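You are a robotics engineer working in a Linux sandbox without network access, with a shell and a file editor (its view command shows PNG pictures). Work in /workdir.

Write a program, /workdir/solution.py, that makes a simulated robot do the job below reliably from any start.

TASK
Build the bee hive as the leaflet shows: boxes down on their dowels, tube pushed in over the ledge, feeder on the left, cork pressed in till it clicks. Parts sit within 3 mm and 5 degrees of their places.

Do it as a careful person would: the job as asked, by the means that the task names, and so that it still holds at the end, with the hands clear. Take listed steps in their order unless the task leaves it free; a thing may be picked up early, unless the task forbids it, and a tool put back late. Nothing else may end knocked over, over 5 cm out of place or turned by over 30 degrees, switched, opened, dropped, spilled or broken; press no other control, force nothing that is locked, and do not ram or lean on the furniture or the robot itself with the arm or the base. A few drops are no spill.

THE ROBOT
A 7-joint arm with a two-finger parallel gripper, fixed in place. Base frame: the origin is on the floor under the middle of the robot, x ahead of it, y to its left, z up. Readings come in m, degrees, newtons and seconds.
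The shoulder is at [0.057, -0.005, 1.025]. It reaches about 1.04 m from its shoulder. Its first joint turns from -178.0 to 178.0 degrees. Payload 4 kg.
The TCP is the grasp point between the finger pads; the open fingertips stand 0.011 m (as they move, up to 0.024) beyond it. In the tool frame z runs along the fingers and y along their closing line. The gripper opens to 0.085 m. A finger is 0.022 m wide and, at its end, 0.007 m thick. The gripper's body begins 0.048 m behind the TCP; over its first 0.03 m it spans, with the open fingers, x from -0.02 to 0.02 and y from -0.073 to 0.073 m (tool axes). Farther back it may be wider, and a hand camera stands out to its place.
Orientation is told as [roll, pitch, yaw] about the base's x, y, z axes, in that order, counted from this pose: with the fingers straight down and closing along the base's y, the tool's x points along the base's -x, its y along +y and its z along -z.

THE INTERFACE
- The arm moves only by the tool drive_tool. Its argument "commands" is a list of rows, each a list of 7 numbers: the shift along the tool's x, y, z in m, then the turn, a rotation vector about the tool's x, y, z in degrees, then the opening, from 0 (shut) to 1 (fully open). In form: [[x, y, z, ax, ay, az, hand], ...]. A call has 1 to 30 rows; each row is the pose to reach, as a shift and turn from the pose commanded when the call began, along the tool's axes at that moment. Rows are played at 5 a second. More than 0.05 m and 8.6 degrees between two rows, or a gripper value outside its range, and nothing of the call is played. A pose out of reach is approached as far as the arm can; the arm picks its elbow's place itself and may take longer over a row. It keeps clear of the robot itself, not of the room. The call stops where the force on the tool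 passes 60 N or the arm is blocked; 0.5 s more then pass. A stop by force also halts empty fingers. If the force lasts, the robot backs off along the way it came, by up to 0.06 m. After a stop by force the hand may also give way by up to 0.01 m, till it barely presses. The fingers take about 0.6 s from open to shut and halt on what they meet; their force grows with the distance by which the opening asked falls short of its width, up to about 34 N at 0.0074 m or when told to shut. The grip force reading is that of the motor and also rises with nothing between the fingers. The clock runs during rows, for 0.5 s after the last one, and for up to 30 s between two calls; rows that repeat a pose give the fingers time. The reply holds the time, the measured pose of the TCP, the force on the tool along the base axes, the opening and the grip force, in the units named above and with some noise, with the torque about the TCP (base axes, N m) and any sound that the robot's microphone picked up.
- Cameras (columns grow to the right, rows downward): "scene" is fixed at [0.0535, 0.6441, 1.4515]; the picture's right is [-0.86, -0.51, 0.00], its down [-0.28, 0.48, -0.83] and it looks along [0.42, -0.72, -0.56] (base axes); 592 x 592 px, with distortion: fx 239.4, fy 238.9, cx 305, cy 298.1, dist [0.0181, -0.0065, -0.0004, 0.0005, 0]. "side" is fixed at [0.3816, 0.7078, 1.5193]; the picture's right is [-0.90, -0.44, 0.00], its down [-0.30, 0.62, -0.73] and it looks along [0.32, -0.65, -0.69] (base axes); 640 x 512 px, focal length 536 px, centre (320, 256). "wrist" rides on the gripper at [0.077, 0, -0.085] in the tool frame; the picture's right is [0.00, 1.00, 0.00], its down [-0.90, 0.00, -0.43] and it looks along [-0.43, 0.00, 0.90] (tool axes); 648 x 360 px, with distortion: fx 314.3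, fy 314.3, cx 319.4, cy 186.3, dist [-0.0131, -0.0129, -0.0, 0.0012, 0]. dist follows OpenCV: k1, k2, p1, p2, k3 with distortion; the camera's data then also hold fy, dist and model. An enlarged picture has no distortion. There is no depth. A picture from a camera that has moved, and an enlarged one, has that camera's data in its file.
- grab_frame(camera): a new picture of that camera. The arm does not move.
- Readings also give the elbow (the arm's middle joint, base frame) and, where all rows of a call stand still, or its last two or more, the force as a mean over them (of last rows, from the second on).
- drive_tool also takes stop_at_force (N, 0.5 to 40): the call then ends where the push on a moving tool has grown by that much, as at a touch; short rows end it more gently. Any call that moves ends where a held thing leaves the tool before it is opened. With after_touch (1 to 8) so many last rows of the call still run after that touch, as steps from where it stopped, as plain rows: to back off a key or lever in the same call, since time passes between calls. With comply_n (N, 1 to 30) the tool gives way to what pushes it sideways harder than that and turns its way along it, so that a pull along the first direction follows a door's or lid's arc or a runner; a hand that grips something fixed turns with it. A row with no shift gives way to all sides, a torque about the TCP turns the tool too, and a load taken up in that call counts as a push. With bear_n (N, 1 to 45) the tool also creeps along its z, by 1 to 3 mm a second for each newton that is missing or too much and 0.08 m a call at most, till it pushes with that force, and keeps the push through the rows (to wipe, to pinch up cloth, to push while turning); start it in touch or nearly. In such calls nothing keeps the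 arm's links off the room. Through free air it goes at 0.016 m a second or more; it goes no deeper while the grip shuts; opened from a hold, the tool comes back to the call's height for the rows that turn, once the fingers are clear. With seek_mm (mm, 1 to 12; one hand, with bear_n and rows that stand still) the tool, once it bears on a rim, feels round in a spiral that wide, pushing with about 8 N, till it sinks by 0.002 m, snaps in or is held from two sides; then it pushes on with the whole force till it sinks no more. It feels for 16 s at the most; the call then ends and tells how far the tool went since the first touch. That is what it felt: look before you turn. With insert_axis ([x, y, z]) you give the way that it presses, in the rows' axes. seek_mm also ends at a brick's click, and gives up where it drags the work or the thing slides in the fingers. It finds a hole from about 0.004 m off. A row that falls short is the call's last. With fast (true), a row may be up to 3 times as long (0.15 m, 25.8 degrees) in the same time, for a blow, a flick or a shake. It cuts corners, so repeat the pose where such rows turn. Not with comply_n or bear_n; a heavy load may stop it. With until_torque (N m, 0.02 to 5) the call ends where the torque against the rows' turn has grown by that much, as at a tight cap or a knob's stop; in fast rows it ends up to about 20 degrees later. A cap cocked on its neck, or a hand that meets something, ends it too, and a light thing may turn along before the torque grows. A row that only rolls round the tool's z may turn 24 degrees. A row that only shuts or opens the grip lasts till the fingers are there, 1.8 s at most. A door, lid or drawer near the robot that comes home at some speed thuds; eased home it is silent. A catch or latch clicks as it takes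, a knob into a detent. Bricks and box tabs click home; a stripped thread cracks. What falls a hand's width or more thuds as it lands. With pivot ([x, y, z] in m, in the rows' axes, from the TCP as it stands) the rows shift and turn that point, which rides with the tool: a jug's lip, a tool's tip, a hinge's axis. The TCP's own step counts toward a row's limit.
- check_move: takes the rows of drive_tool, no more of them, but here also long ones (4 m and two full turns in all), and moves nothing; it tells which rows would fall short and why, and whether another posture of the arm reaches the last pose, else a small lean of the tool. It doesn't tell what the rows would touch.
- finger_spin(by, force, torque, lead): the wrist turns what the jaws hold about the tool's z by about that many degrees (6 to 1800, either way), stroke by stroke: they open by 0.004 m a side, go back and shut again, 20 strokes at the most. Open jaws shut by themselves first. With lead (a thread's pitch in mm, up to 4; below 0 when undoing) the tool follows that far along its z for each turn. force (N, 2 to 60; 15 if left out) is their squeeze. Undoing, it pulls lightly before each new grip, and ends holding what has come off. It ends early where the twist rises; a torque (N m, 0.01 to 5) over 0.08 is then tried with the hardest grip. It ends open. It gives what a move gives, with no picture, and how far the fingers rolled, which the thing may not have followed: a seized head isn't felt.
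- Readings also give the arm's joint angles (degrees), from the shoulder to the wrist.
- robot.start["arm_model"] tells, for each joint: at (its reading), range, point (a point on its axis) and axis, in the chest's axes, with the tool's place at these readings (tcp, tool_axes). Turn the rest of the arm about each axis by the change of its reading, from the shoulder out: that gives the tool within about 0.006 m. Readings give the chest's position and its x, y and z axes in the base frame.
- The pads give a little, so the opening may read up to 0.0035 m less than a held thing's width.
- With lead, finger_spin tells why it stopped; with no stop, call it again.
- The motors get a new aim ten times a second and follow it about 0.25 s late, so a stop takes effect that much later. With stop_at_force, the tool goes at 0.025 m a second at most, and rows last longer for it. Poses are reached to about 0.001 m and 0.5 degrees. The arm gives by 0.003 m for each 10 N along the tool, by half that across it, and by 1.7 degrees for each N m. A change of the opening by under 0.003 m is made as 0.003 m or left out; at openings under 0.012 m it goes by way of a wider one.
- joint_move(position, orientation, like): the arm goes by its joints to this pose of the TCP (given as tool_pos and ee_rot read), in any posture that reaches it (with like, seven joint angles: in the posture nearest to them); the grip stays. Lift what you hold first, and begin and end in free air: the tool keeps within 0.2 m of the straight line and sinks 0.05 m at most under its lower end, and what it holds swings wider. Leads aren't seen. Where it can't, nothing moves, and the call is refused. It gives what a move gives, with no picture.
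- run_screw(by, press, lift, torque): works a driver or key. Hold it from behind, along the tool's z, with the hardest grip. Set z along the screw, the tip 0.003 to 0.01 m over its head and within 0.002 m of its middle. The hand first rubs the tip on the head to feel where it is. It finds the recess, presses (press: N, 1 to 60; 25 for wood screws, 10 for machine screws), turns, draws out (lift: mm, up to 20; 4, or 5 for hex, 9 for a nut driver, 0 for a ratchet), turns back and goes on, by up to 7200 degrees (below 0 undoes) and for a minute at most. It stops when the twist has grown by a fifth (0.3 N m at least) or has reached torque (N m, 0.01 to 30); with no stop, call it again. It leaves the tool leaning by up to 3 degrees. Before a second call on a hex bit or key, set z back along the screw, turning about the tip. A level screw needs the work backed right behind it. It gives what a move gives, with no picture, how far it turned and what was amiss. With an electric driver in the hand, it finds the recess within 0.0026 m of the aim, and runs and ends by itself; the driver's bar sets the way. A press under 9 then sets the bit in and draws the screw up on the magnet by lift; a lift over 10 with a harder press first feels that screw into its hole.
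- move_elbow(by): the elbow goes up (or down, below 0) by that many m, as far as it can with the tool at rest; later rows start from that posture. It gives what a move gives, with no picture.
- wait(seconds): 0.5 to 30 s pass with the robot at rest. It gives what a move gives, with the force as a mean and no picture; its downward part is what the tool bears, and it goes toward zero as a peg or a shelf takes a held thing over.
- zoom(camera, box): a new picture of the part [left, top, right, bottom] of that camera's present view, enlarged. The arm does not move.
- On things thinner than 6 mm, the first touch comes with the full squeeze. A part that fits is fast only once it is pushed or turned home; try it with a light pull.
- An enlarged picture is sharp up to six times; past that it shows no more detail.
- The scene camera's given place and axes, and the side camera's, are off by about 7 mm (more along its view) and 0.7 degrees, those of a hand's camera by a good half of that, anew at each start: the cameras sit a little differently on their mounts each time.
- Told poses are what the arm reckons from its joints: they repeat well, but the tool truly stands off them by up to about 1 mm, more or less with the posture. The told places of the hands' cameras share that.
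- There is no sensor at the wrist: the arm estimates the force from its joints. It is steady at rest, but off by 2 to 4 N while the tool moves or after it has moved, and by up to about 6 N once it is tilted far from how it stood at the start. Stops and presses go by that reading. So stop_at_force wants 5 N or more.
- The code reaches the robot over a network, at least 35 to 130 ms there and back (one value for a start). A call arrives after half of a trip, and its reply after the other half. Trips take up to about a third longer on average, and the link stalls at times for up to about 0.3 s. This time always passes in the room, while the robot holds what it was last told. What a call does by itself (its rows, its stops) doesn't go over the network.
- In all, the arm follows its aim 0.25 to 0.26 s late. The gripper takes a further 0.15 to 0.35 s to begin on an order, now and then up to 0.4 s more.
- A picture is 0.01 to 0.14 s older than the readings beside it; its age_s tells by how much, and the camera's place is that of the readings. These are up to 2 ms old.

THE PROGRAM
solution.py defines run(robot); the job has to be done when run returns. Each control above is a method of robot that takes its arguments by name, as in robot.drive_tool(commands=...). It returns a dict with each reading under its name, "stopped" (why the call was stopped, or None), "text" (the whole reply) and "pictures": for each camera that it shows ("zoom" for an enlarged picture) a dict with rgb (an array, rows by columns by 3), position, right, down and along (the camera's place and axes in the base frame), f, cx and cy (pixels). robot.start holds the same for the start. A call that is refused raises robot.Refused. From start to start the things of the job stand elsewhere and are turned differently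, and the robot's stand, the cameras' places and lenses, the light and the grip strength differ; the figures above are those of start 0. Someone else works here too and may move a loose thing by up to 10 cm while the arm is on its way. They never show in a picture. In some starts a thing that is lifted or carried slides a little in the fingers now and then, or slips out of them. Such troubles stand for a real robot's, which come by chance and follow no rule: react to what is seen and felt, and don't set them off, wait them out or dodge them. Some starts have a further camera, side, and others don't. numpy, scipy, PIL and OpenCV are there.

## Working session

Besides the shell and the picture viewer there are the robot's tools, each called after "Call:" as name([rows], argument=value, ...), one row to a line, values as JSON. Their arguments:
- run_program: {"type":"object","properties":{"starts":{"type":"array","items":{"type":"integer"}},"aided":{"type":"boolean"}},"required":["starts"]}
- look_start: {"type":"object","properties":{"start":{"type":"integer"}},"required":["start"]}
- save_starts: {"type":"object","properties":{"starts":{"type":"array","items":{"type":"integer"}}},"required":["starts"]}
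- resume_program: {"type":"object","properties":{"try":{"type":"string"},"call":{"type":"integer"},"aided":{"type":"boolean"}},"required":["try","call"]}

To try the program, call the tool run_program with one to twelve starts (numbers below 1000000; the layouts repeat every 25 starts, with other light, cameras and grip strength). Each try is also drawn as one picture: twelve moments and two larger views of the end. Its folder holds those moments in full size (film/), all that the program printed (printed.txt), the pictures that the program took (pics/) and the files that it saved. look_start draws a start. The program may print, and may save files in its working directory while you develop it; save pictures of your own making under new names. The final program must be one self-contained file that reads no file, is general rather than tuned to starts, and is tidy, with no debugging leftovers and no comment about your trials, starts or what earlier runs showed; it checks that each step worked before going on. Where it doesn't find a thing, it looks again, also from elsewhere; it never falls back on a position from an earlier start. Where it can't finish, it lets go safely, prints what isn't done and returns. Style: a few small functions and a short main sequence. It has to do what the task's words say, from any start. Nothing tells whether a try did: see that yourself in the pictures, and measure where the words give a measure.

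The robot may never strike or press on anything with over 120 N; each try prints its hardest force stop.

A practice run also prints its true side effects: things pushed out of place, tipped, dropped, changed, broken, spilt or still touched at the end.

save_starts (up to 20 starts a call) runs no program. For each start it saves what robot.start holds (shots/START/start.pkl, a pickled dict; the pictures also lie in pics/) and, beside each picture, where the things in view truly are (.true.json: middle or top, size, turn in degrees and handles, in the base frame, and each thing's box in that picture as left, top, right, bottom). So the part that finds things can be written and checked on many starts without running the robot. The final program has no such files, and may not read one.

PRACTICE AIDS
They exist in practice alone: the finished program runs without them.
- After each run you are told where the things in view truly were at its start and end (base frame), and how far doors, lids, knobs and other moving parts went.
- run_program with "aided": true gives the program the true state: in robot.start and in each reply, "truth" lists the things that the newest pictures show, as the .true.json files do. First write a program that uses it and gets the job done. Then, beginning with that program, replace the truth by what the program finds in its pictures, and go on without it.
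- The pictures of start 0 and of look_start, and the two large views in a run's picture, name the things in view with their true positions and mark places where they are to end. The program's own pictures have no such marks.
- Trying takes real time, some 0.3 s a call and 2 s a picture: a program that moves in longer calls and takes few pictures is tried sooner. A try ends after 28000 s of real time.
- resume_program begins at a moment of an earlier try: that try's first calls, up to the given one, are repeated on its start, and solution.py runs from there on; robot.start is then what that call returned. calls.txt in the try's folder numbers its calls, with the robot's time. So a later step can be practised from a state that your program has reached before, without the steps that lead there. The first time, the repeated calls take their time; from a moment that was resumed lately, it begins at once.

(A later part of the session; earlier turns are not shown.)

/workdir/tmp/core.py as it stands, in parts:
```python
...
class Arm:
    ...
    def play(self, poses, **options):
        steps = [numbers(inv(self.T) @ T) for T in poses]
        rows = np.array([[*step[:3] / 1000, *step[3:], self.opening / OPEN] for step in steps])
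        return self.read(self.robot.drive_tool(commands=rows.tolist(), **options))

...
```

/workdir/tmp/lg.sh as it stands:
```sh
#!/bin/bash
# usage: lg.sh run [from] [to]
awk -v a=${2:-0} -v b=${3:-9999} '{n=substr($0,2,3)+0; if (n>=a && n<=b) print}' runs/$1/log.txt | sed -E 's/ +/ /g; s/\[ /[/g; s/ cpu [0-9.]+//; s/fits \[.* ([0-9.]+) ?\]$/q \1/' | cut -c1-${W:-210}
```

Call:
run_program(starts=[1,3,4,6,7,8,9,20], aided=true)

```text
start 1: the program ran to its end; ended at 1251 s after 722 calls; force stops 0; side effects: none; picture: runs/017_start1/film.png
truly, at the start (base frame, m): blue nest box middle [0.628, 0.206, 0.77], turned 92.0 degrees; green brood box middle [0.861, 0.221, 0.77], turned -136.0 degrees; yellow honey box middle [0.631, -0.13, 0.763], turned 2.0 degrees; yellow honey box middle [0.876, -0.119, 0.763], turned -12.0 degrees; red hive lid middle [0.649, -0.344, 0.759], turned 175.0 degrees; syrup feeder middle [0.607, 0.47, 0.77], turned 48.0 degrees; bamboo entrance tube middle [0.633, 0.396, 0.75], turned -71.0 degrees; cork middle [0.701, 0.343, 0.755], turned -133.0 degrees
truly, at the end (base frame, m): blue nest box middle [0.72, 0.04, 0.8], turned -90.0 degrees; green brood box middle [0.72, 0.041, 0.85], turned -90.0 degrees; yellow honey box middle [0.72, 0.042, 0.928], turned -90.0 degrees; yellow honey box middle [0.72, 0.041, 0.893], turned -90.0 degrees; red hive lid middle [0.72, 0.042, 0.959], turned -90.0 degrees; syrup feeder middle [0.607, 0.47, 0.77], turned 48.0 degrees; bamboo entrance tube middle [0.649, 0.04, 0.795], turned -87.0 degrees; cork middle [0.72, 0.006, 0.963], turned -55.0 degrees
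cork: the arm stopped short (stopped in row 8: the held thing left the tool; the commanded pose is now the measured one)
cork: the arm stopped short (stopped in row 4: the held thing left the tool; the commanded pose is now the measured one)
cork: the arm stopped short (stopped in row 1: the held thing left the tool; the commanded pose is now the measured one)
Stopped: the cork would not go in place
built 6 calls 722 time 1251.0 cpu 312

start 3: the program ran to its end; ended at 573 s after 297 calls; force stops 0; side effects: none; picture: runs/017_start3/film.png
truly, at the start (base frame, m): blue nest box middle [0.565, 0.238, 0.77], turned 111.0 degrees; green brood box middle [0.794, 0.245, 0.77], turned 18.0 degrees; yellow honey box middle [0.573, -0.14, 0.763], turned -1.0 degrees; yellow honey box middle [0.81, -0.135, 0.763], turned 26.0 degrees; red hive lid middle [0.644, -0.42, 0.759], turned -59.0 degrees; syrup feeder middle [0.637, 0.448, 0.77], turned 56.0 degrees; bamboo entrance tube middle [0.541, 0.391, 0.75], turned -70.0 degrees; cork middle [0.613, 0.367, 0.755], turned -81.0 degrees
truly, at the end (base frame, m): blue nest box middle [0.67, 0.04, 0.8], turned -90.0 degrees; green brood box middle [0.67, 0.04, 0.85], turned -90.0 degrees; yellow honey box middle [0.67, 0.041, 0.928], turned 90.0 degrees; yellow honey box middle [0.67, 0.041, 0.893], turned 90.0 degrees; red hive lid middle [0.67, 0.041, 0.959], turned -90.0 degrees; syrup feeder middle [0.67, 0.077, 0.974], turned 67.0 degrees; bamboo entrance tube middle [0.599, 0.04, 0.795], turned -88.0 degrees; cork middle [0.67, 0.005, 0.963], turned -110.0 degrees
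lower honey box: the arm stopped short (stopped in row 4: the held thing left the tool; the commanded pose is now the measured one)
built 8 calls 297 time 572.4 cpu 150

start 4: the program ran to its end; ended at 731 s after 385 calls; force stops 0; side effects: none; picture: runs/017_start4/film.png
truly, at the start (base frame, m): blue nest box middle [0.578, 0.266, 0.77], turned 5.0 degrees; green brood box middle [0.765, 0.275, 0.77], turned -81.0 degrees; yellow honey box middle [0.612, -0.104, 0.763], turned -83.0 degrees; yellow honey box middle [0.845, -0.143, 0.763], turned -9.0 degrees; red hive lid middle [0.642, -0.32, 0.759], turned -159.0 degrees; syrup feeder middle [0.729, 0.533, 0.77], turned -104.0 degrees; bamboo entrance tube middle [0.556, 0.456, 0.75], turned -117.0 degrees; cork middle [0.557, 0.396, 0.755], turned 39.0 degrees
truly, at the end (base frame, m): blue nest box middle [0.67, 0.09, 0.8], turned -90.0 degrees; green brood box middle [0.67, 0.091, 0.85], turned -90.0 degrees; yellow honey box middle [0.67, 0.092, 0.928], turned -90.0 degrees; yellow honey box middle [0.67, 0.091, 0.893], turned 90.0 degrees; red hive lid middle [0.67, 0.092, 0.959], turned -90.0 degrees; syrup feeder middle [0.671, 0.128, 0.974], turned -90.0 degrees; bamboo entrance tube middle [0.598, 0.091, 0.795], turned -88.0 degrees; cork middle [0.67, 0.056, 0.963], turned -3.0 degrees
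lower honey box: it has been moved
lower honey box: it is not where it was
upper honey box: the arm stopped short (stopped in row 8: the force on the tool changed by as much as was asked; the commanded pose now lies on the row's line, as far along as the tool got)
upper honey box: the arm stopped short (stopped in row 9: the force on the tool changed by as much as was asked; the commanded pose now lies on the row's line, as far along as the tool got)
upper honey box: the arm stopped short (stopped in row 11: the force on the tool changed by as much as was asked; the commanded pose now lies on the row's line, as far along as the tool got)
upper honey box: the arm stopped short (stopped in row 11: the force on the tool changed by as much as was asked; the commanded pose now lies on the row's line, as far along as the tool got)
built 8 calls 385 time 731.3 cpu 215

start 6: the program ran to its end; ended at 576 s after 302 calls; force stops 0; side effects: none; picture: runs/017_start6/film.png
truly, at the start (base frame, m): blue nest box middle [0.473, 0.229, 0.77], turned -77.0 degrees; green brood box middle [0.697, 0.232, 0.77], turned -87.0 degrees; yellow honey box middle [0.484, -0.163, 0.763], turned 102.0 degrees; yellow honey box middle [0.715, -0.125, 0.763], turned -16.0 degrees; red hive lid middle [0.633, -0.374, 0.759], turned 156.0 degrees; syrup feeder middle [0.504, 0.503, 0.77], turned -176.0 degrees; bamboo entrance tube middle [0.524, 0.423, 0.75], turned -97.0 degrees; cork middle [0.464, 0.39, 0.755], turned -101.0 degrees; feeder block middle [0.62, 0.38, 0.751], turned -90.0 degrees
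truly, at the end (base frame, m): blue nest box middle [0.57, 0.04, 0.8], turned -90.0 degrees; green brood box middle [0.57, 0.04, 0.85], turned -90.0 degrees; yellow honey box middle [0.57, 0.041, 0.928], turned 90.0 degrees; yellow honey box middle [0.57, 0.041, 0.893], turned -90.0 degrees; red hive lid middle [0.57, 0.042, 0.959], turned -90.0 degrees; syrup feeder middle [0.57, 0.078, 0.974], turned -163.0 degrees; bamboo entrance tube middle [0.5, 0.039, 0.795], turned -88.0 degrees; cork middle [0.57, 0.006, 0.963], turned -151.0 degrees
built 8 calls 302 time 576.1 cpu 149

start 7: the program ran to its end; ended at 746 s after 407 calls; force stops 0; side effects: none; picture: runs/017_start7/film.png
truly, at the start (base frame, m): blue nest box middle [0.472, 0.306, 0.77], turned -114.0 degrees; green brood box middle [0.661, 0.273, 0.77], turned -97.0 degrees; yellow honey box middle [0.507, -0.138, 0.763], turned -81.0 degrees; yellow honey box middle [0.785, -0.029, 0.763], turned -106.0 degrees; red hive lid middle [0.502, -0.378, 0.759], turned 47.0 degrees; syrup feeder middle [0.629, 0.496, 0.77], turned 64.0 degrees; bamboo entrance tube middle [0.428, 0.462, 0.75], turned -102.0 degrees; cork middle [0.526, 0.436, 0.755], turned 163.0 degrees
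truly, at the end (base frame, m): blue nest box middle [0.57, 0.09, 0.8], turned -90.0 degrees; green brood box middle [0.569, 0.09, 0.85], turned -90.0 degrees; yellow honey box middle [0.568, 0.091, 0.928], turned -90.0 degrees; yellow honey box middle [0.569, 0.091, 0.893], turned -90.0 degrees; red hive lid middle [0.569, 0.091, 0.959], turned -90.0 degrees; syrup feeder middle [0.569, 0.126, 0.974], turned 58.0 degrees; bamboo entrance tube middle [0.499, 0.089, 0.795], turned -89.0 degrees; cork middle [0.568, 0.055, 0.963], turned 114.0 degrees
cork: it won't go in
feeder: it won't go in
built 8 calls 407 time 746.0 cpu 192

start 8: the program ran to its end; ended at 582 s after 307 calls; force stops 0; side effects: none; picture: runs/017_start8/film.png
truly, at the start (base frame, m): blue nest box middle [0.515, 0.322, 0.77], turned -84.0 degrees; green brood box middle [0.774, 0.268, 0.77], turned 45.0 degrees; yellow honey box middle [0.57, -0.125, 0.763], turned 77.0 degrees; yellow honey box middle [0.851, 0.027, 0.763], turned 71.0 degrees; red hive lid middle [0.697, -0.329, 0.759], turned 48.0 degrees; syrup feeder middle [0.754, 0.484, 0.77], turned -60.0 degrees; bamboo entrance tube middle [0.524, 0.431, 0.75], turned -93.0 degrees; cork middle [0.476, 0.53, 0.755], turned 78.0 degrees
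truly, at the end (base frame, m): blue nest box middle [0.62, 0.09, 0.8], turned -90.0 degrees; green brood box middle [0.62, 0.09, 0.85], turned 90.0 degrees; yellow honey box middle [0.62, 0.091, 0.928], turned 90.0 degrees; yellow honey box middle [0.62, 0.09, 0.893], turned 90.0 degrees; red hive lid middle [0.62, 0.091, 0.959], turned -90.0 degrees; syrup feeder middle [0.62, 0.126, 0.974], turned -37.0 degrees; bamboo entrance tube middle [0.549, 0.089, 0.795], turned -88.0 degrees; cork middle [0.62, 0.055, 0.963], turned 18.0 degrees
built 8 calls 307 time 582.2 cpu 171

start 9: the program ran to its end; ended at 839 s after 427 calls; force stops 0; side effects: none; picture: runs/017_start9/film.png
truly, at the start (base frame, m): blue nest box middle [0.463, 0.307, 0.77], turned -1.0 degrees; green brood box middle [0.666, 0.26, 0.77], turned -104.0 degrees; yellow honey box middle [0.539, -0.175, 0.763], turned -92.0 degrees; yellow honey box middle [0.784, -0.032, 0.763], turned -129.0 degrees; red hive lid middle [0.572, -0.399, 0.759], turned 134.0 degrees; syrup feeder middle [0.705, 0.402, 0.757], turned -151.0 degrees; bamboo entrance tube middle [0.428, 0.455, 0.75], turned -80.0 degrees; cork middle [0.527, 0.462, 0.755], turned 111.0 degrees
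truly, at the end (base frame, m): blue nest box middle [0.57, 0.09, 0.8], turned -90.0 degrees; green brood box middle [0.57, 0.09, 0.85], turned -89.0 degrees; yellow honey box middle [0.569, 0.09, 0.928], turned -89.0 degrees; yellow honey box middle [0.57, 0.09, 0.893], turned -89.0 degrees; red hive lid middle [0.569, 0.089, 0.959], turned -89.0 degrees; syrup feeder middle [0.569, 0.126, 0.974], turned -171.0 degrees; bamboo entrance tube middle [0.499, 0.09, 0.795], turned -89.0 degrees; cork middle [0.569, 0.053, 0.963], turned 52.0 degrees
cork: the arm stopped short (stopped in row 3: the held thing left the tool; the commanded pose is now the measured one)
feeder: the arm stopped short (out of reach)
feeder: the arm stopped short (out of reach)
feeder: the arm stopped short (stopped in row 4: the arm was blocked (forearm on something outside); the commanded pose is now the measured one)
built 8 calls 427 time 839.0 cpu 216

start 20: the program ran to its end; ended at 724 s after 363 calls; force stops 0; side effects: none; picture: runs/017_start20/film.png
truly, at the start (base frame, m): blue nest box middle [0.602, 0.293, 0.77], turned -89.0 degrees; green brood box middle [0.791, 0.291, 0.77], turned 168.0 degrees; yellow honey box middle [0.584, -0.122, 0.763], turned -101.0 degrees; yellow honey box middle [0.913, -0.057, 0.763], turned 66.0 degrees; red hive lid middle [0.607, -0.342, 0.759], turned -84.0 degrees; syrup feeder middle [0.629, 0.461, 0.757], turned 89.0 degrees; bamboo entrance tube middle [0.532, 0.458, 0.75], turned -109.0 degrees; cork middle [0.589, 0.405, 0.755], turned -14.0 degrees
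truly, at the end (base frame, m): blue nest box middle [0.67, 0.09, 0.8], turned -90.0 degrees; green brood box middle [0.67, 0.09, 0.85], turned 90.0 degrees; yellow honey box middle [0.669, 0.091, 0.928], turned -90.0 degrees; yellow honey box middle [0.67, 0.091, 0.893], turned 90.0 degrees; red hive lid middle [0.669, 0.091, 0.959], turned -90.0 degrees; syrup feeder middle [0.669, 0.127, 0.974], turned -156.0 degrees; bamboo entrance tube middle [0.6, 0.09, 0.795], turned -88.0 degrees; cork middle [0.668, 0.055, 0.963], turned -46.0 degrees
lid: the arm stopped short (stopped in row 4: the held thing left the tool; the commanded pose is now the measured one)
lid: the arm stopped short (stopped in row 4: the held thing left the tool; the commanded pose is now the measured one)
built 8 calls 363 time 723.4 cpu 234
```

```bash
cd /workdir && W=175 tmp/lg.sh 017_start1 230 730 | grep -v -e check_neigh -e recognise -e "pick width" | awk '/check_hold/{if (n++>0) next} !/check_hold/{n=0} {print}' | sed -E 's/ off goal \[[^]]*\]//; s/drive_tool //; s/M \[[^]]*\]//; s/; the commanded.*//; s/ fits.*//' | head -70
```

```text
[232 448] {} pos [0.7011, 0.2366, 1.029] F [-0.7, 1.2, 1.5]  w 0.0 STOP heard: thud | stopped in row 8: the held thing left the tool; the comma
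[241 462] locate cork at [755.12 213.33 770.6 4.49 -179.93 -0.01] err [-0.9 0.33 0.6 ] yawerr -179.1 tilt 180 q 0.92
[242 462] plan cork final False grasp 30 w25 pick 9.0 [747. 221. 769. -20. -22. 318.] place 32.4 [746. 223. 764. -42. -42. 135.]
[258 498] check_hold change [-0.87 -0.55 0.03 0.02 0.5 0.02] w 24.3 err [-0.46 1.02 0.32] yawerr -7.3 tilt 90 q 0.71
[267 509] {'stop_at_force': 6} pos [0.746, 0.2219, 0.7651] F [0.7, 2.3, 4.3]  w 0.0243 STOP stopped in row 10: touch as the tool got
[275 523] locate cork at [745.18 223.91 753.08 35.38 84.86 -35.38] err [-0.26 0.25 1.06] yawerr -2.3 tilt 91 q 0.95
[276 523] plan cork final False grasp 4 w25 pick 2.4 [757. 212. 769. -11. -11. 135.] place 2.0 [757. 213. 769. -0. -15. 180.]
[289 551] check_hold change [0.06 -0.81 0.01 0.04 -0.67 -0.03] w 24.3 err [-1.13 1.07 0.83] yawerr -168.2 tilt 91 q 0.73
[298 562] {'stop_at_force': 6} pos [0.7558, 0.2122, 0.768] F [-2.6, -2.0, 2.1]  w 0.0243 STOP stopped in row 11: touch as the tool got
[306 573] locate cork at [740.47 213.25 752.79 0.21 89.99 -0.21] err [-0.53 1.18 0.77] yawerr 178.7 tilt 91 q 1.
[307 573] plan cork final False grasp 4 w25 pick 2.0 [757. 213. 768. -0. -15. 180.] place 2.0 [757. 213. 769. -0. -15. 180.]
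[317 595] {} pos [0.757, 0.2121, 0.7986] F [-1.7, 0.0, 0.2]  w 0.0 STOP stopped in row 4: the held thing left the tool
[317 595] pick TROUBLE the arm stopped short (stopped in row 4: the held thing left the tool
[327 612] locate cork at [730.98 212.84 752.88 1.89 89.98 -1.89] err [-1.04 0.21 0.86] yawerr 178.5 tilt 91 q 0.96
[328 612] plan cork final False grasp 4 w25 pick 2.0 [747. 212. 768. -1. -15. 178.] place 2.0 [747. 212. 769. -0. -15. 180.]
[341 634] check_hold change [-0.41 -0.68 -0.13 0.03 -0.77 0. ] w 24.3 err [-0.88 0.27 0.65] yawerr -162.1 tilt 92 q 0.72
[344 641] {'stop_at_force': 6} pos [0.7476, 0.2115, 0.7685] F [0.5, -0.6, 0.9]  w 0.0243 STOP stopped in row 13: touch as the tool got
[352 651] locate cork at [731.22 212.48 752.8 0.68 90. -0.68] err [-0.79 0.25 0.78] yawerr 178.4 tilt 91 q 0.98
[353 651] plan cork final False grasp 4 w25 pick 2.0 [748. 212. 768. -0. -15. 179.] place 2.0 [748. 212. 769. -0. -15. 180.]
[366 674] check_hold change [0.73 -0.53 -0.77 -0.11 -1.04 0.46] w 24.3 err [-0.73 0.66 0.59] yawerr 177.1 tilt 92 q 0.68
[369 679] {'stop_at_force': 6} pos [0.7467, 0.2122, 0.7676] F [-0.8, 1.1, 3.0]  w 0.0243 STOP stopped in row 11: touch as the tool got
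[376 691] locate cork at [731.68 212.26 752.89 -0.89 89.99 0.89] err [-0.33 0.56 0.88] yawerr 179.1 tilt 91 q 1.
[377 691] plan cork final False grasp 4 w25 pick 2.0 [748. 213. 768. 0. -15. 181.] place 2.0 [748. 213. 769. -0. -15. 180.]
[389 716] check_hold change [0.99 -0.55 -1.73 -0.11 -1.13 0.48] w 24.3 err [-0.54 0.87 0.09] yawerr -179.5 tilt 92 q 0.76
[396 725] {'stop_at_force': 6} pos [0.7469, 0.2116, 0.7664] F [-0.9, 3.1, 2.2]  w 0.0243 STOP stopped in row 9: touch as the tool got
[404 736] locate cork at [731.9 212. 752.75 -1.26 89.99 1.26] err [-1.11 0.42 0.73] yawerr 178.7 tilt 91 q 0.98
[405 736] plan cork final False grasp 4 w25 pick 2.0 [748. 212. 768. 0. -15. 182.] place 2.0 [748. 212. 769. -0. -15. 180.]
[418 758] check_hold change [-0.2 -1.12 -0.63 0.02 -0.81 0.09] w 24.8 err [-0.75 0.84 1. ] yawerr 176.4 tilt 91 q 0.74
[421 763] {'stop_at_force': 6} pos [0.7487, 0.211, 0.7679] F [-0.4, 1.2, 3.4]  w 0.0248 STOP stopped in row 10: touch as the tool got
[429 774] locate cork at [731.92 212.02 752.78 -0.02 90. 0.02] err [-1.08 1.02 0.76] yawerr 178.8 tilt 91 q 0.96
[430 774] plan cork final False grasp 4 w25 pick 2.0 [748. 212. 768. 0. -15. 180.] place 2.0 [748. 212. 769. -0. -15. 180.]
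[443 796] check_hold change [0.59 -0.66 0.31 -0.04 -0.82 0.24] w 24.3 err [-0.6 0.35 0.79] yawerr -178.2 tilt 92 q 0.73
[448 803] {'stop_at_force': 6} pos [0.7484, 0.2119, 0.7683] F [-0.7, 0.2, 2.6]  w 0.0243 STOP stopped in row 12: touch as the tool got
[456 815] locate cork at [732.76 212.99 752.78 0.07 90. -0.07] err [-1.24 0.97 0.76] yawerr 178.5 tilt 91 q 0.96
[457 815] plan cork final False grasp 4 w25 pick 2.0 [749. 213. 768. -0. -15. 180.] place 2.0 [749. 213. 769. -0. -15. 180.]
[470 838] check_hold change [-0.18 -0.57 -0.87 -0.03 -0.9 0.18] w 24.3 err [-0.6 0.36 0.84] yawerr -176.7 tilt 91 q 0.63
[475 845] {'stop_at_force': 6} pos [0.749, 0.2117, 0.7677] F [-1.6, -1.0, 2.2]  w 0.0243 STOP stopped in row 11: touch as the tool got
[482 857] locate cork at [733.51 212.12 752.85 -0.61 90. 0.61] err [-0.49 0.32 0.83] yawerr 178.8 tilt 91 q 1.
[483 857] plan cork final False grasp 4 w25 pick 2.0 [750. 212. 768. 0. -15. 181.] place 2.0 [750. 212. 769. -0. -15. 180.]
[495 881] check_hold change [0.61 -0.7 -0.99 -0.1 -0.89 0.45] w 24.3 err [-0.79 0.99 0.26] yawerr 166.4 tilt 91 q 0.77
[498 887] {'stop_at_force': 6} pos [0.7492, 0.2111, 0.7674] F [-0.6, 0.5, 1.7]  w 0.0243 STOP stopped in row 12: touch as the tool got
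[506 897] locate cork at [733.49 212.02 752.76 -0.89 89.99 0.89] err [-0.51 1.32 0.74] yawerr 179.1 tilt 91 q 0.99
[507 897] plan cork final False grasp 4 w25 pick 2.0 [750. 212. 768. 0. -15. 181.] place 2.0 [750. 212. 769. -0. -15. 180.]
[520 920] check_hold change [1.4 -0.97 -1.51 0.07 -0.87 -0.14] w 24.3 err [-0.44 0.72 0.55] yawerr -171.0 tilt 91 q 0.77
[527 929] {'stop_at_force': 6} pos [0.7484, 0.2109, 0.7671] F [-1.2, 0.7, 1.5]  w 0.0243 STOP stopped in row 12: touch as the tool got
[535 939] locate cork at [733.33 212.61 752.77 0.49 90. -0.49] err [-0.67 0.45 0.75] yawerr 178.3 tilt 91 q 0.98
[536 939] plan cork final False grasp 4 w25 pick 2.0 [750. 212. 768. -0. -15. 179.] place 2.0 [750. 212. 769. -0. -15. 180.]
[549 961] check_hold change [0.09 -0.79 -0.8 -0.01 -0.89 0.14] w 24.3 err [-1.1 0.58 0.54] yawerr -176.8 tilt 91 q 0.74
[552 967] {'stop_at_force': 6} pos [0.7503, 0.2118, 0.768] F [-0.6, 0.8, 3.5]  w 0.0243 STOP stopped in row 11: touch as the tool got
[560 977] locate cork at [733.75 212.74 752.85 -0.3 90. 0.3 ] err [-1.25 0.84 0.83] yawerr 178.5 tilt 91 q 0.98
[561 977] plan cork final False grasp 4 w25 pick 2.0 [750. 213. 768. 0. -15. 180.] place 2.0 [750. 213. 769. -0. -15. 180.]
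[574 999] check_hold change [1.78 -0.51 -1.43 -0.04 -0.93 0.21] w 24.3 err [-0.28 0.7 0.89] yawerr -176.0 tilt 91 q 0.8
[581 1008] {'stop_at_force': 6} pos [0.7485, 0.2127, 0.7667] F [-0.2, 0.5, 2.7]  w 0.0243 STOP stopped in row 7: touch as the tool got
[588 1020] locate cork at [735.36 213.17 752.74 -0.67 90. 0.67] err [-0.65 0.39 0.72] yawerr 179.1 tilt 91 q 1.
[589 1020] plan cork final False grasp 4 w25 pick 2.0 [752. 213. 768. 0. -15. 181.] place 2.0 [752. 213. 769. -0. -15. 180.]
[601 1043] check_hold change [1.07 -0.82 -0.43 -0.03 -1.01 0.23] w 24.3 err [-0.39 1.02 0.44] yawerr -178.4 tilt 92 q 0.77
[606 1051] {'stop_at_force': 6} pos [0.7498, 0.213, 0.7676] F [-1.0, 0.4, 2.6]  w 0.0243 STOP stopped in row 11: touch as the tool got
[614 1062] locate cork at [734.81 214.06 752.74 -0.34 89.99 0.34] err [-1.19 1.18 0.72] yawerr 179.5 tilt 91 q 1.
[615 1062] plan cork final False grasp 4 w25 pick 2.0 [751. 214. 768. 0. -15. 180.] place 2.0 [751. 214. 769. -0. -15. 180.]
[627 1083] {} pos [0.7516, 0.2143, 0.7884] F [-2.9, -0.9, 2.0]  w 0.0 STOP stopped in row 1: the held thing left the tool
[637 1098] locate cork at [702.64 217.57 752.86 -0.91 90. 0.91] err [-1.36 0.87 0.84] yawerr -1.3 tilt 91 q 0.98
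[638 1098] plan cork final False grasp 0 w25 pick 0.6 [723. 218. 766. -0. 0. 181.] place 1.4 [714. 221. 767. -0. -0. 315.]
[651 1126] check_hold change [1.32 -0.07 -0.83 -0. -1.18 0.76] w 24.3 err [-0.66 -0.14 0.96] yawerr 177.7 tilt 92 q 0.69
[656 1133] {'stop_at_force': 6} pos [0.7156, 0.2196, 0.7655] F [-0.9, -0.4, 3.0]  w 0.0243 STOP stopped in row 10: touch as the tool got
[665 1148] locate cork at [728.02 207.95 752.99 -101.13 41.44 101.12] err [-0.67 0.48 0.96] yawerr -2.6 tilt 91 q 0.91
[666 1148] plan cork final False grasp 7 w25 pick 32.4 [705. 230. 764. -42. -43. 135.] place 8.4 [712. 228. 772. -26. -15. 300.]
[680 1178] check_hold change [0.82 -0.41 0. 0.13 0.85 -0.05] w 24.3 err [-0.34 0.5 0.08] yawerr -116.3 tilt 1 q 0.78
[683 1184] {'stop_at_force': 6} pos [0.7121, 0.2277, 0.7727] F [0.4, 1.5, 3.1]  w 0.0243 STOP stopped in row 11: touch as the tool got
[690 1192] locate cork at [717.64 218.08 740.55 0. 0. 4.66] err [-0.34 1.08 0.55] yawerr -52.3 tilt 0 q 0.81
[691 1192] plan cork final True grasp 10 w25 pick 0.3 [718. 218. 779. 0. 0. 200.] place 4.3 [720. 4. 986. 0. 0. 180.]
```

```bash
cd /workdir; ls; wc -l src/*.py; cat src/a_shapes.py
```

```text
build.sh
pics
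runs
shots
solution.py
src
start0
tmp
  306 src/a_shapes.py
  207 src/b_vision.py
   95 src/c_arm.py
  390 src/d_job.py
   79 src/z_dev.py
 1077 total
"""Builds the bee hive, guided by the hand camera and by touch.

Lengths are in mm and angles in degrees. A pose is a 4 x 4 matrix. Every part's z axis points
the way it comes off the hive; the hive's x axis points from its ledge to its back.
"""
from dataclasses import dataclass
from functools import lru_cache
from itertools import product, takewhile

import cv2
import numpy as np
from numpy.linalg import inv, norm
from scipy.optimize import least_squares
from scipy.spatial.transform import Rotation


class Trouble(Exception):
    """A step has not worked; it may be tried again."""


# ---------------------------------------------------------------- poses

def pose(x=0, y=0, z=0, rx=0, ry=0, rz=0):
    T = np.eye(4)
    T[:3, :3], T[:3, 3] = cv2.Rodrigues(np.radians([rx, ry, rz]))[0], (x, y, z)
    return T


def numbers(T):
    return np.r_[T[:3, 3], Rotation.from_matrix(T[:3, :3]).as_rotvec(degrees=True)]


def carry(T, points):
    return np.asarray(points, float) @ T[:3, :3].T + T[:3, 3]


def unit(v):
    return v / (norm(v, axis=-1, keepdims=True) + 1e-12)


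def angle(a, b):
    return np.degrees(np.arccos(np.clip(unit(a) @ unit(b), -1, 1)))


def heading(v):
    return np.degrees(np.arctan2(v[1], v[0]))


def grid(*axes):
    return np.stack(np.meshgrid(*axes), -1).reshape(-1, len(axes)).astype(float)


def around(reach, step):
    return np.arange(-(reach // step), reach // step + 1) * step


# ---------------------------------------------------------------- shapes

class Block:
    def __init__(self, x, y, z):
        self.low, self.high = np.array([x, y, z], float).T

    def holds(self, P, margin):
        return ((P > self.low - margin) & (P < self.high + margin)).all(-1)

    def cloud(self, step):
        return grid(*[np.linspace(a, b, int((b - a) / step) + 2) for a, b in zip(self.low, self.high)])

    def edges(self):
        """Rows of a point on an edge and the edge's direction."""
        rows = []
        for axis, u, v in product(range(3), (0, 1), (0, 1)):
            n = int((self.high - self.low)[axis] / 5) + 1
            rows += [[*(self.low + np.roll([(i + 0.5) / n, u, v], axis) * (self.high - self.low)),
                      *np.eye(3)[axis]] for i in range(n)]
        return np.array(rows)


class Round:
    """A turned body, given by (height, radius) pairs along the z axis of a pose."""

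    def __init__(self, profile, T=pose()):
        (self.z, self.r), self.T = np.array(profile, float).T, T

    def holds(self, P, margin):
        x, y, z = np.moveaxis(carry(inv(self.T), P), -1, 0)
        return ((z > self.z[0] - margin) & (z < self.z[-1] + margin)
                & (np.hypot(x, y) < np.interp(z, self.z, self.r) + margin))

    def placed(self, P, D):
        return np.c_[carry(self.T, P), D @ self.T[:3, :3].T]

    def circle(self, z, r):
        a = np.linspace(0, 2 * np.pi, int(8 + 2.5 * r), endpoint=False)
        return self.placed(np.c_[r * np.cos(a), r * np.sin(a), z + 0 * a], np.c_[-np.sin(a), np.cos(a), 0 * a])

    def edges(self):
        return np.vstack([self.circle(z, r) for z, r in zip(self.z, self.r)])

    def cloud(self, _):
        return self.edges()[:, :3]

    def flanks(self, eye):
        """The lines along which the sight from the eye grazes it."""
        x, y, z = carry(inv(self.T), eye)
        rows = [np.zeros((0, 6))]
        for i, side in product(np.flatnonzero(np.diff(self.z) > 1.2), (-1, 1)):
            (z0, z1), (r0, r1) = self.z[i:i + 2], self.r[i:i + 2]
            a = np.arctan2(y, x) + side * np.arccos(np.clip(
                (r0 + (z - z0) * (r1 - r0) / (z1 - z0)) / (np.hypot(x, y) + 1e-9), -1, 1))
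            start = np.array([r0 * np.cos(a), r0 * np.sin(a), z0])
            line = np.array([r1 * np.cos(a), r1 * np.sin(a), z1]) - start
            n = int((z1 - z0) / 2) + 1
            rows.append(self.placed(start + np.outer((np.arange(n) + 0.5) / n, line), np.tile(unit(line), (n, 1))))
        return np.vstack(rows)


RAY = np.cumsum(np.minimum(0.5 * 1.2 ** np.arange(55), 5))


class Shape:
    """Solids less hollows. A turned shape shows only its outline and the given rings."""

    def __init__(self, solids, hollows=(), rings=None):
        self.solids, self.hollows = list(solids), list(hollows)
        self.all = np.vstack([body.edges() for body in self.solids + self.hollows])
        self.bounds = Block(*zip(self.all[:, :3].min(0), self.all[:, :3].max(0)))
        self.middle = (self.bounds.low + self.bounds.high) / 2
        self.points = self.all[:, :3]
        self.turned = rings is not None
        self.lines = (np.vstack([self.all[:0]] + [solids[0].circle(*ring) for ring in rings])
                      if self.turned else self.creases())

    def creases(self):
        P, D = self.all[:, None, :3], self.all[:, None, 3:]
        u = unit(np.cross(D, D + np.where(abs(D[..., 2:]) > 0.5, [1, 0, 0], [0, 0, 1])))
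        a = (np.arange(8)[:, None] + 0.5) * np.pi / 4
        filled = self.holds(P + 0.2 * (u * np.cos(a) + np.cross(D, u) * np.sin(a))).sum(1)
        return self.all[np.isin(filled, (1, 2, 6, 7))]

    def holds(self, P, margin=0):
        inside = self.bounds.holds(P, margin + 0.5)
        Q = P[inside]
        solid = np.any([body.holds(Q, margin) for body in self.solids], 0)
        hollow = np.any([body.holds(Q - [0, 0, lift], 0.01 - margin)
                         for body in self.hollows for lift in {0, 2 * max(margin, 0)}], 0)
        inside[inside] = solid & ~hollow
        return inside

    def hides(self, P, eye, ray=RAY, margin=-0.05):
        return self.holds(P[:, None] + unit(eye - P)[:, None] * ray[:, None], margin).any(1)

    def seen_from(self, eye):
        rows = np.vstack([body.flanks(eye) for body in self.solids if isinstance(body, Round)]
                         + [self.all if self.turned else self.all[:0]])
        P, ray = rows[:, :3], np.r_[-RAY[:10], 0, RAY[:10]]
        aside = 0.2 * unit(np.cross(rows[:, 3:], eye - P))
        outline = self.hides(P + aside, eye, ray, 0) != self.hides(P - aside, eye, ray, 0)
        rows = np.vstack([self.lines, rows[outline]])
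        return rows[~self.hides(rows[:, :3], eye)]


# ---------------------------------------------------------------- the hand

DOWN = pose(ry=180)
CAMERA = pose(77, 0, -85) @ pose(ry=-25.5) @ pose(rz=90)
BODY = [Block((-20, 20), (-45, 45), (-78, -48)), Block((-45, 45), (-45, 45), (-310, -78)),
        Block((45, 100), (-28, 28), (-115, -62)), Block((45, 90), (-45, 45), (-200, -140))]


def tips(width):
    """How far the fingertips stand beyond the TCP at an opening."""
    return np.sqrt(57 ** 2 - (width / 2 - 5) ** 2) - 33


def fingers(width):
    tip = tips(width)
    joints = (11, 8, (tip - 20, tip)), (11, 18, (tip - 42, tip - 20)), (18, 31, (-70, tip - 42))
    return [Block((-half, half), sorted((side * width / 2, side * (width / 2 + thick))), z)
            for side in (-1, 1) for half, thick, z in joints]


@lru_cache
def hand_cloud(width):
    return np.vstack([block.cloud(16) for block in BODY] + [block.cloud(7) for block in fingers(width)])


class Grasp:
    """A way to hold a part: the tool's pose in the part, from the place of the fingertips."""

    def __init__(self, place, width, cost=0):
        self.tool, self.width, self.cost = place @ DOWN @ pose(z=-tips(width)), width, cost


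def rail_grasps(places, width, lowest):
    """Across a wall or bar that runs along the x axis of each place, the tips down to a height."""
    return [Grasp(place @ pose(z=lowest + 11 * abs(np.sin(np.radians(lean)))) @ pose(rz=way)
                  @ pose(x=-12 * np.sin(np.radians(lean)), ry=lean), width)
            for place, way, lean in product(places, (0, 180), around(48, 8))]


def round_grasps(low, high, radius):
    """Across a plug's head at every slant, or over its two ends; the better the pads cover it, the cheaper."""
    covers = {}
    heights, touch = np.arange(low - 6, high, 0.5), np.arange(low, high)
    for slant, spare in product(around(150, 15), (2.5, 5.5)):
        s, c = np.sin(np.radians(slant)), np.cos(np.radians(slant))
        x, dz = -np.sign(slant) * max(radius - spare - 11 * abs(c), 0), touch - heights[:, None]
        cover = np.clip(np.minimum(dz * c - x * s, 22 - 2 * abs(dz * s + x * c)), 0, 10).sum(1)
        lowest, highest = heights - 11 * abs(s), heights + 11 * abs(s)
        for free in (lowest >= low - 6, lowest >= low + 2.5, (lowest >= low - 6) & (highest <= high - 2.5)):
            covers[x, heights[np.argmax(cover * free)], slant] = np.max(cover * free)
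    most = max(covers.values())
    return ([Grasp(pose(x, 0, z, ry=slant), 2 * radius, 60 * (1 - cover / most) ** 2)
             for (x, z, slant), cover in covers.items() if cover > 0.15 * most]
            + [Grasp(pose(z=high / 2, rx=90) @ pose(z=spare - radius), high, 8 + 2 * spare) for spare in (2.5, 5.5)])


# ---------------------------------------------------------------- the kit

@dataclass(eq=False)
class Part:
    name: str
    colours: list                   # its paint, then other colours that it shows
    shape: Shape
    rests: tuple = (pose(),)        # the ways it can lie on a flat top
    grasps: list = ()
    period: int = 180               # the turn after which its shape repeats
    spins: tuple = (0,)             # the turns that make no difference to it
    marks: tuple = ()               # unpainted patches, which tell its front
    support: "Part" = None
    seat: np.ndarray = None         # its place in the support
    depth: float = 11               # how far it engages
    push: float = 8                 # N with which it is set in
    presses: int = 0                # tries left to make it click home
    T: np.ndarray = None            # where it is, if known
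    loose: bool = True

    @property
    def centre(self):
        return carry(self.T, self.shape.middle)

    @property
    def span(self):
        return norm(self.shape.bounds.high - self.shape.bounds.low)

    @property
    def small(self):
        return self.span < 150

    @property
    def goal(self):
        return self.support.T @ self.seat


def square(half, low, high):
    return Block((-half, half), (-half, half), (low, high))


def dowels(z):
    return [Round([(z - 1, 4), (z + 7.5, 4), (z + 11, 1.6)], pose(k, k)) for k in (-60, 60)]


def box(name, paint, height, hollows, marks=(), **more):
    walls = [pose(rz=a) @ pose(y=60) for a in (0, 90, 180, 270)]
    ends = [grid(k + around(1, 1), k + around(1, 1), [height + 11.2]) for k in (-60, 60)]
    return Part(name, [paint, "warm"], Shape([square(70, 0, height)] + dowels(height), hollows),
                grasps=rail_grasps(walls, 20, height - 25), marks=ends + list(marks),
                spins=(0,) if marks else (0, 180), **more)


def plug(name, profile, head, rings=(), **more):
    return Part(name, ["warm"], Shape([Round(profile)], rings=rings), (pose(), pose(ry=90), pose(ry=180)),
                round_grasps(*head), period=360, spins=range(0, 360, 15), **more)


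def make_fittings():
    """The floor board, the feeder's block and the leaflet."""
    board = [square(70, -20, 0), Block((-125, 85), (-85, 85), (-30, -20)), Block((-108, -70), (-30, 30), (-20, -1))]
    block = Shape([square(30, 0, 22)], [Round([(0, 11), (22, 11)])])
    return (Part("floor board", ["warm"], Shape(board + dowels(0)), period=360, loose=False),
            Part("feeder block", ["brown"], block, period=90),
            Part("leaflet", list(HUES), Shape([Block((-210, 210), (0, 297), (-2, 0))]), (pose(rx=60),), loose=False))


def make_parts(floor):
    """The parts in the leaflet's order."""
    lining = [carry(pose(rz=a), grid(around(30, 6), [49.7], [27, 32, 37])) for a in (0, 180, 270)]
    entrance = Round([(6, 8.7), (26, 8.7)], pose(-44, 0, 26, ry=-90))
    nest = box("nest box", "blue", 50, [square(50, 0, 50), entrance], lining, support=floor, seat=pose())
    tube = plug("entrance tube", [(0, 6.1), (3, 8), (26, 8), (26.01, 10.5), (52, 10.5)], (27, 52, 10.5),
                support=nest, seat=pose(z=-0.5) @ entrance.T, depth=26, push=14)
    brood = box("brood box", "green", 50, [square(50, 5, 50), square(30, 0, 5)], support=floor, seat=pose(z=50))
    tray = [square(50, 5, 35), square(12, 0, 5)]
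    lower = box("lower honey box", "warm", 35, tray, support=floor, seat=pose(z=100))
    upper = box("upper honey box", "warm", 35, tray, support=floor, seat=pose(z=135))
    ring = Round([(19, 23), (20.3, 23)], pose(y=36))
    holes = [Round([(0, 10.5), (20.3, 10.5)], pose(y=36)), Round([(0, 9.5), (20, 9.5)], pose(y=-36))]
    lid = Part("lid", ["red"], Shape([square(74, 0, 20), Block((-60, 60), (-8, 8), (20, 38)), ring], holes),
               grasps=rail_grasps([pose()], 16, 22.5), period=360, marks=[ring.circle(20.5, 17)[:, :3]],
               support=floor, seat=pose(z=170))
    cork = plug("cork", [(0, 7.5), (2.5, 9), (12, 9), (12.01, 12.5), (28.6, 12.5), (30, 11.3)], (12, 30, 12.5),
                support=lid, seat=pose(0, -36, 8), depth=12, presses=3)
    jar = [(0, 7.5), (3, 10), (16, 10), (16.01, 18), (25.3, 18), (25.31, 17), (57, 17), (59.1, 16.1), (60, 14)]
    feeder = plug("feeder", jar, (33, 60, 17), [(25.4, 17.05)], support=lid, seat=pose(0, 36, 4), depth=16)
    return [nest, tube, brood, lower, upper, lid, cork, feeder]
```

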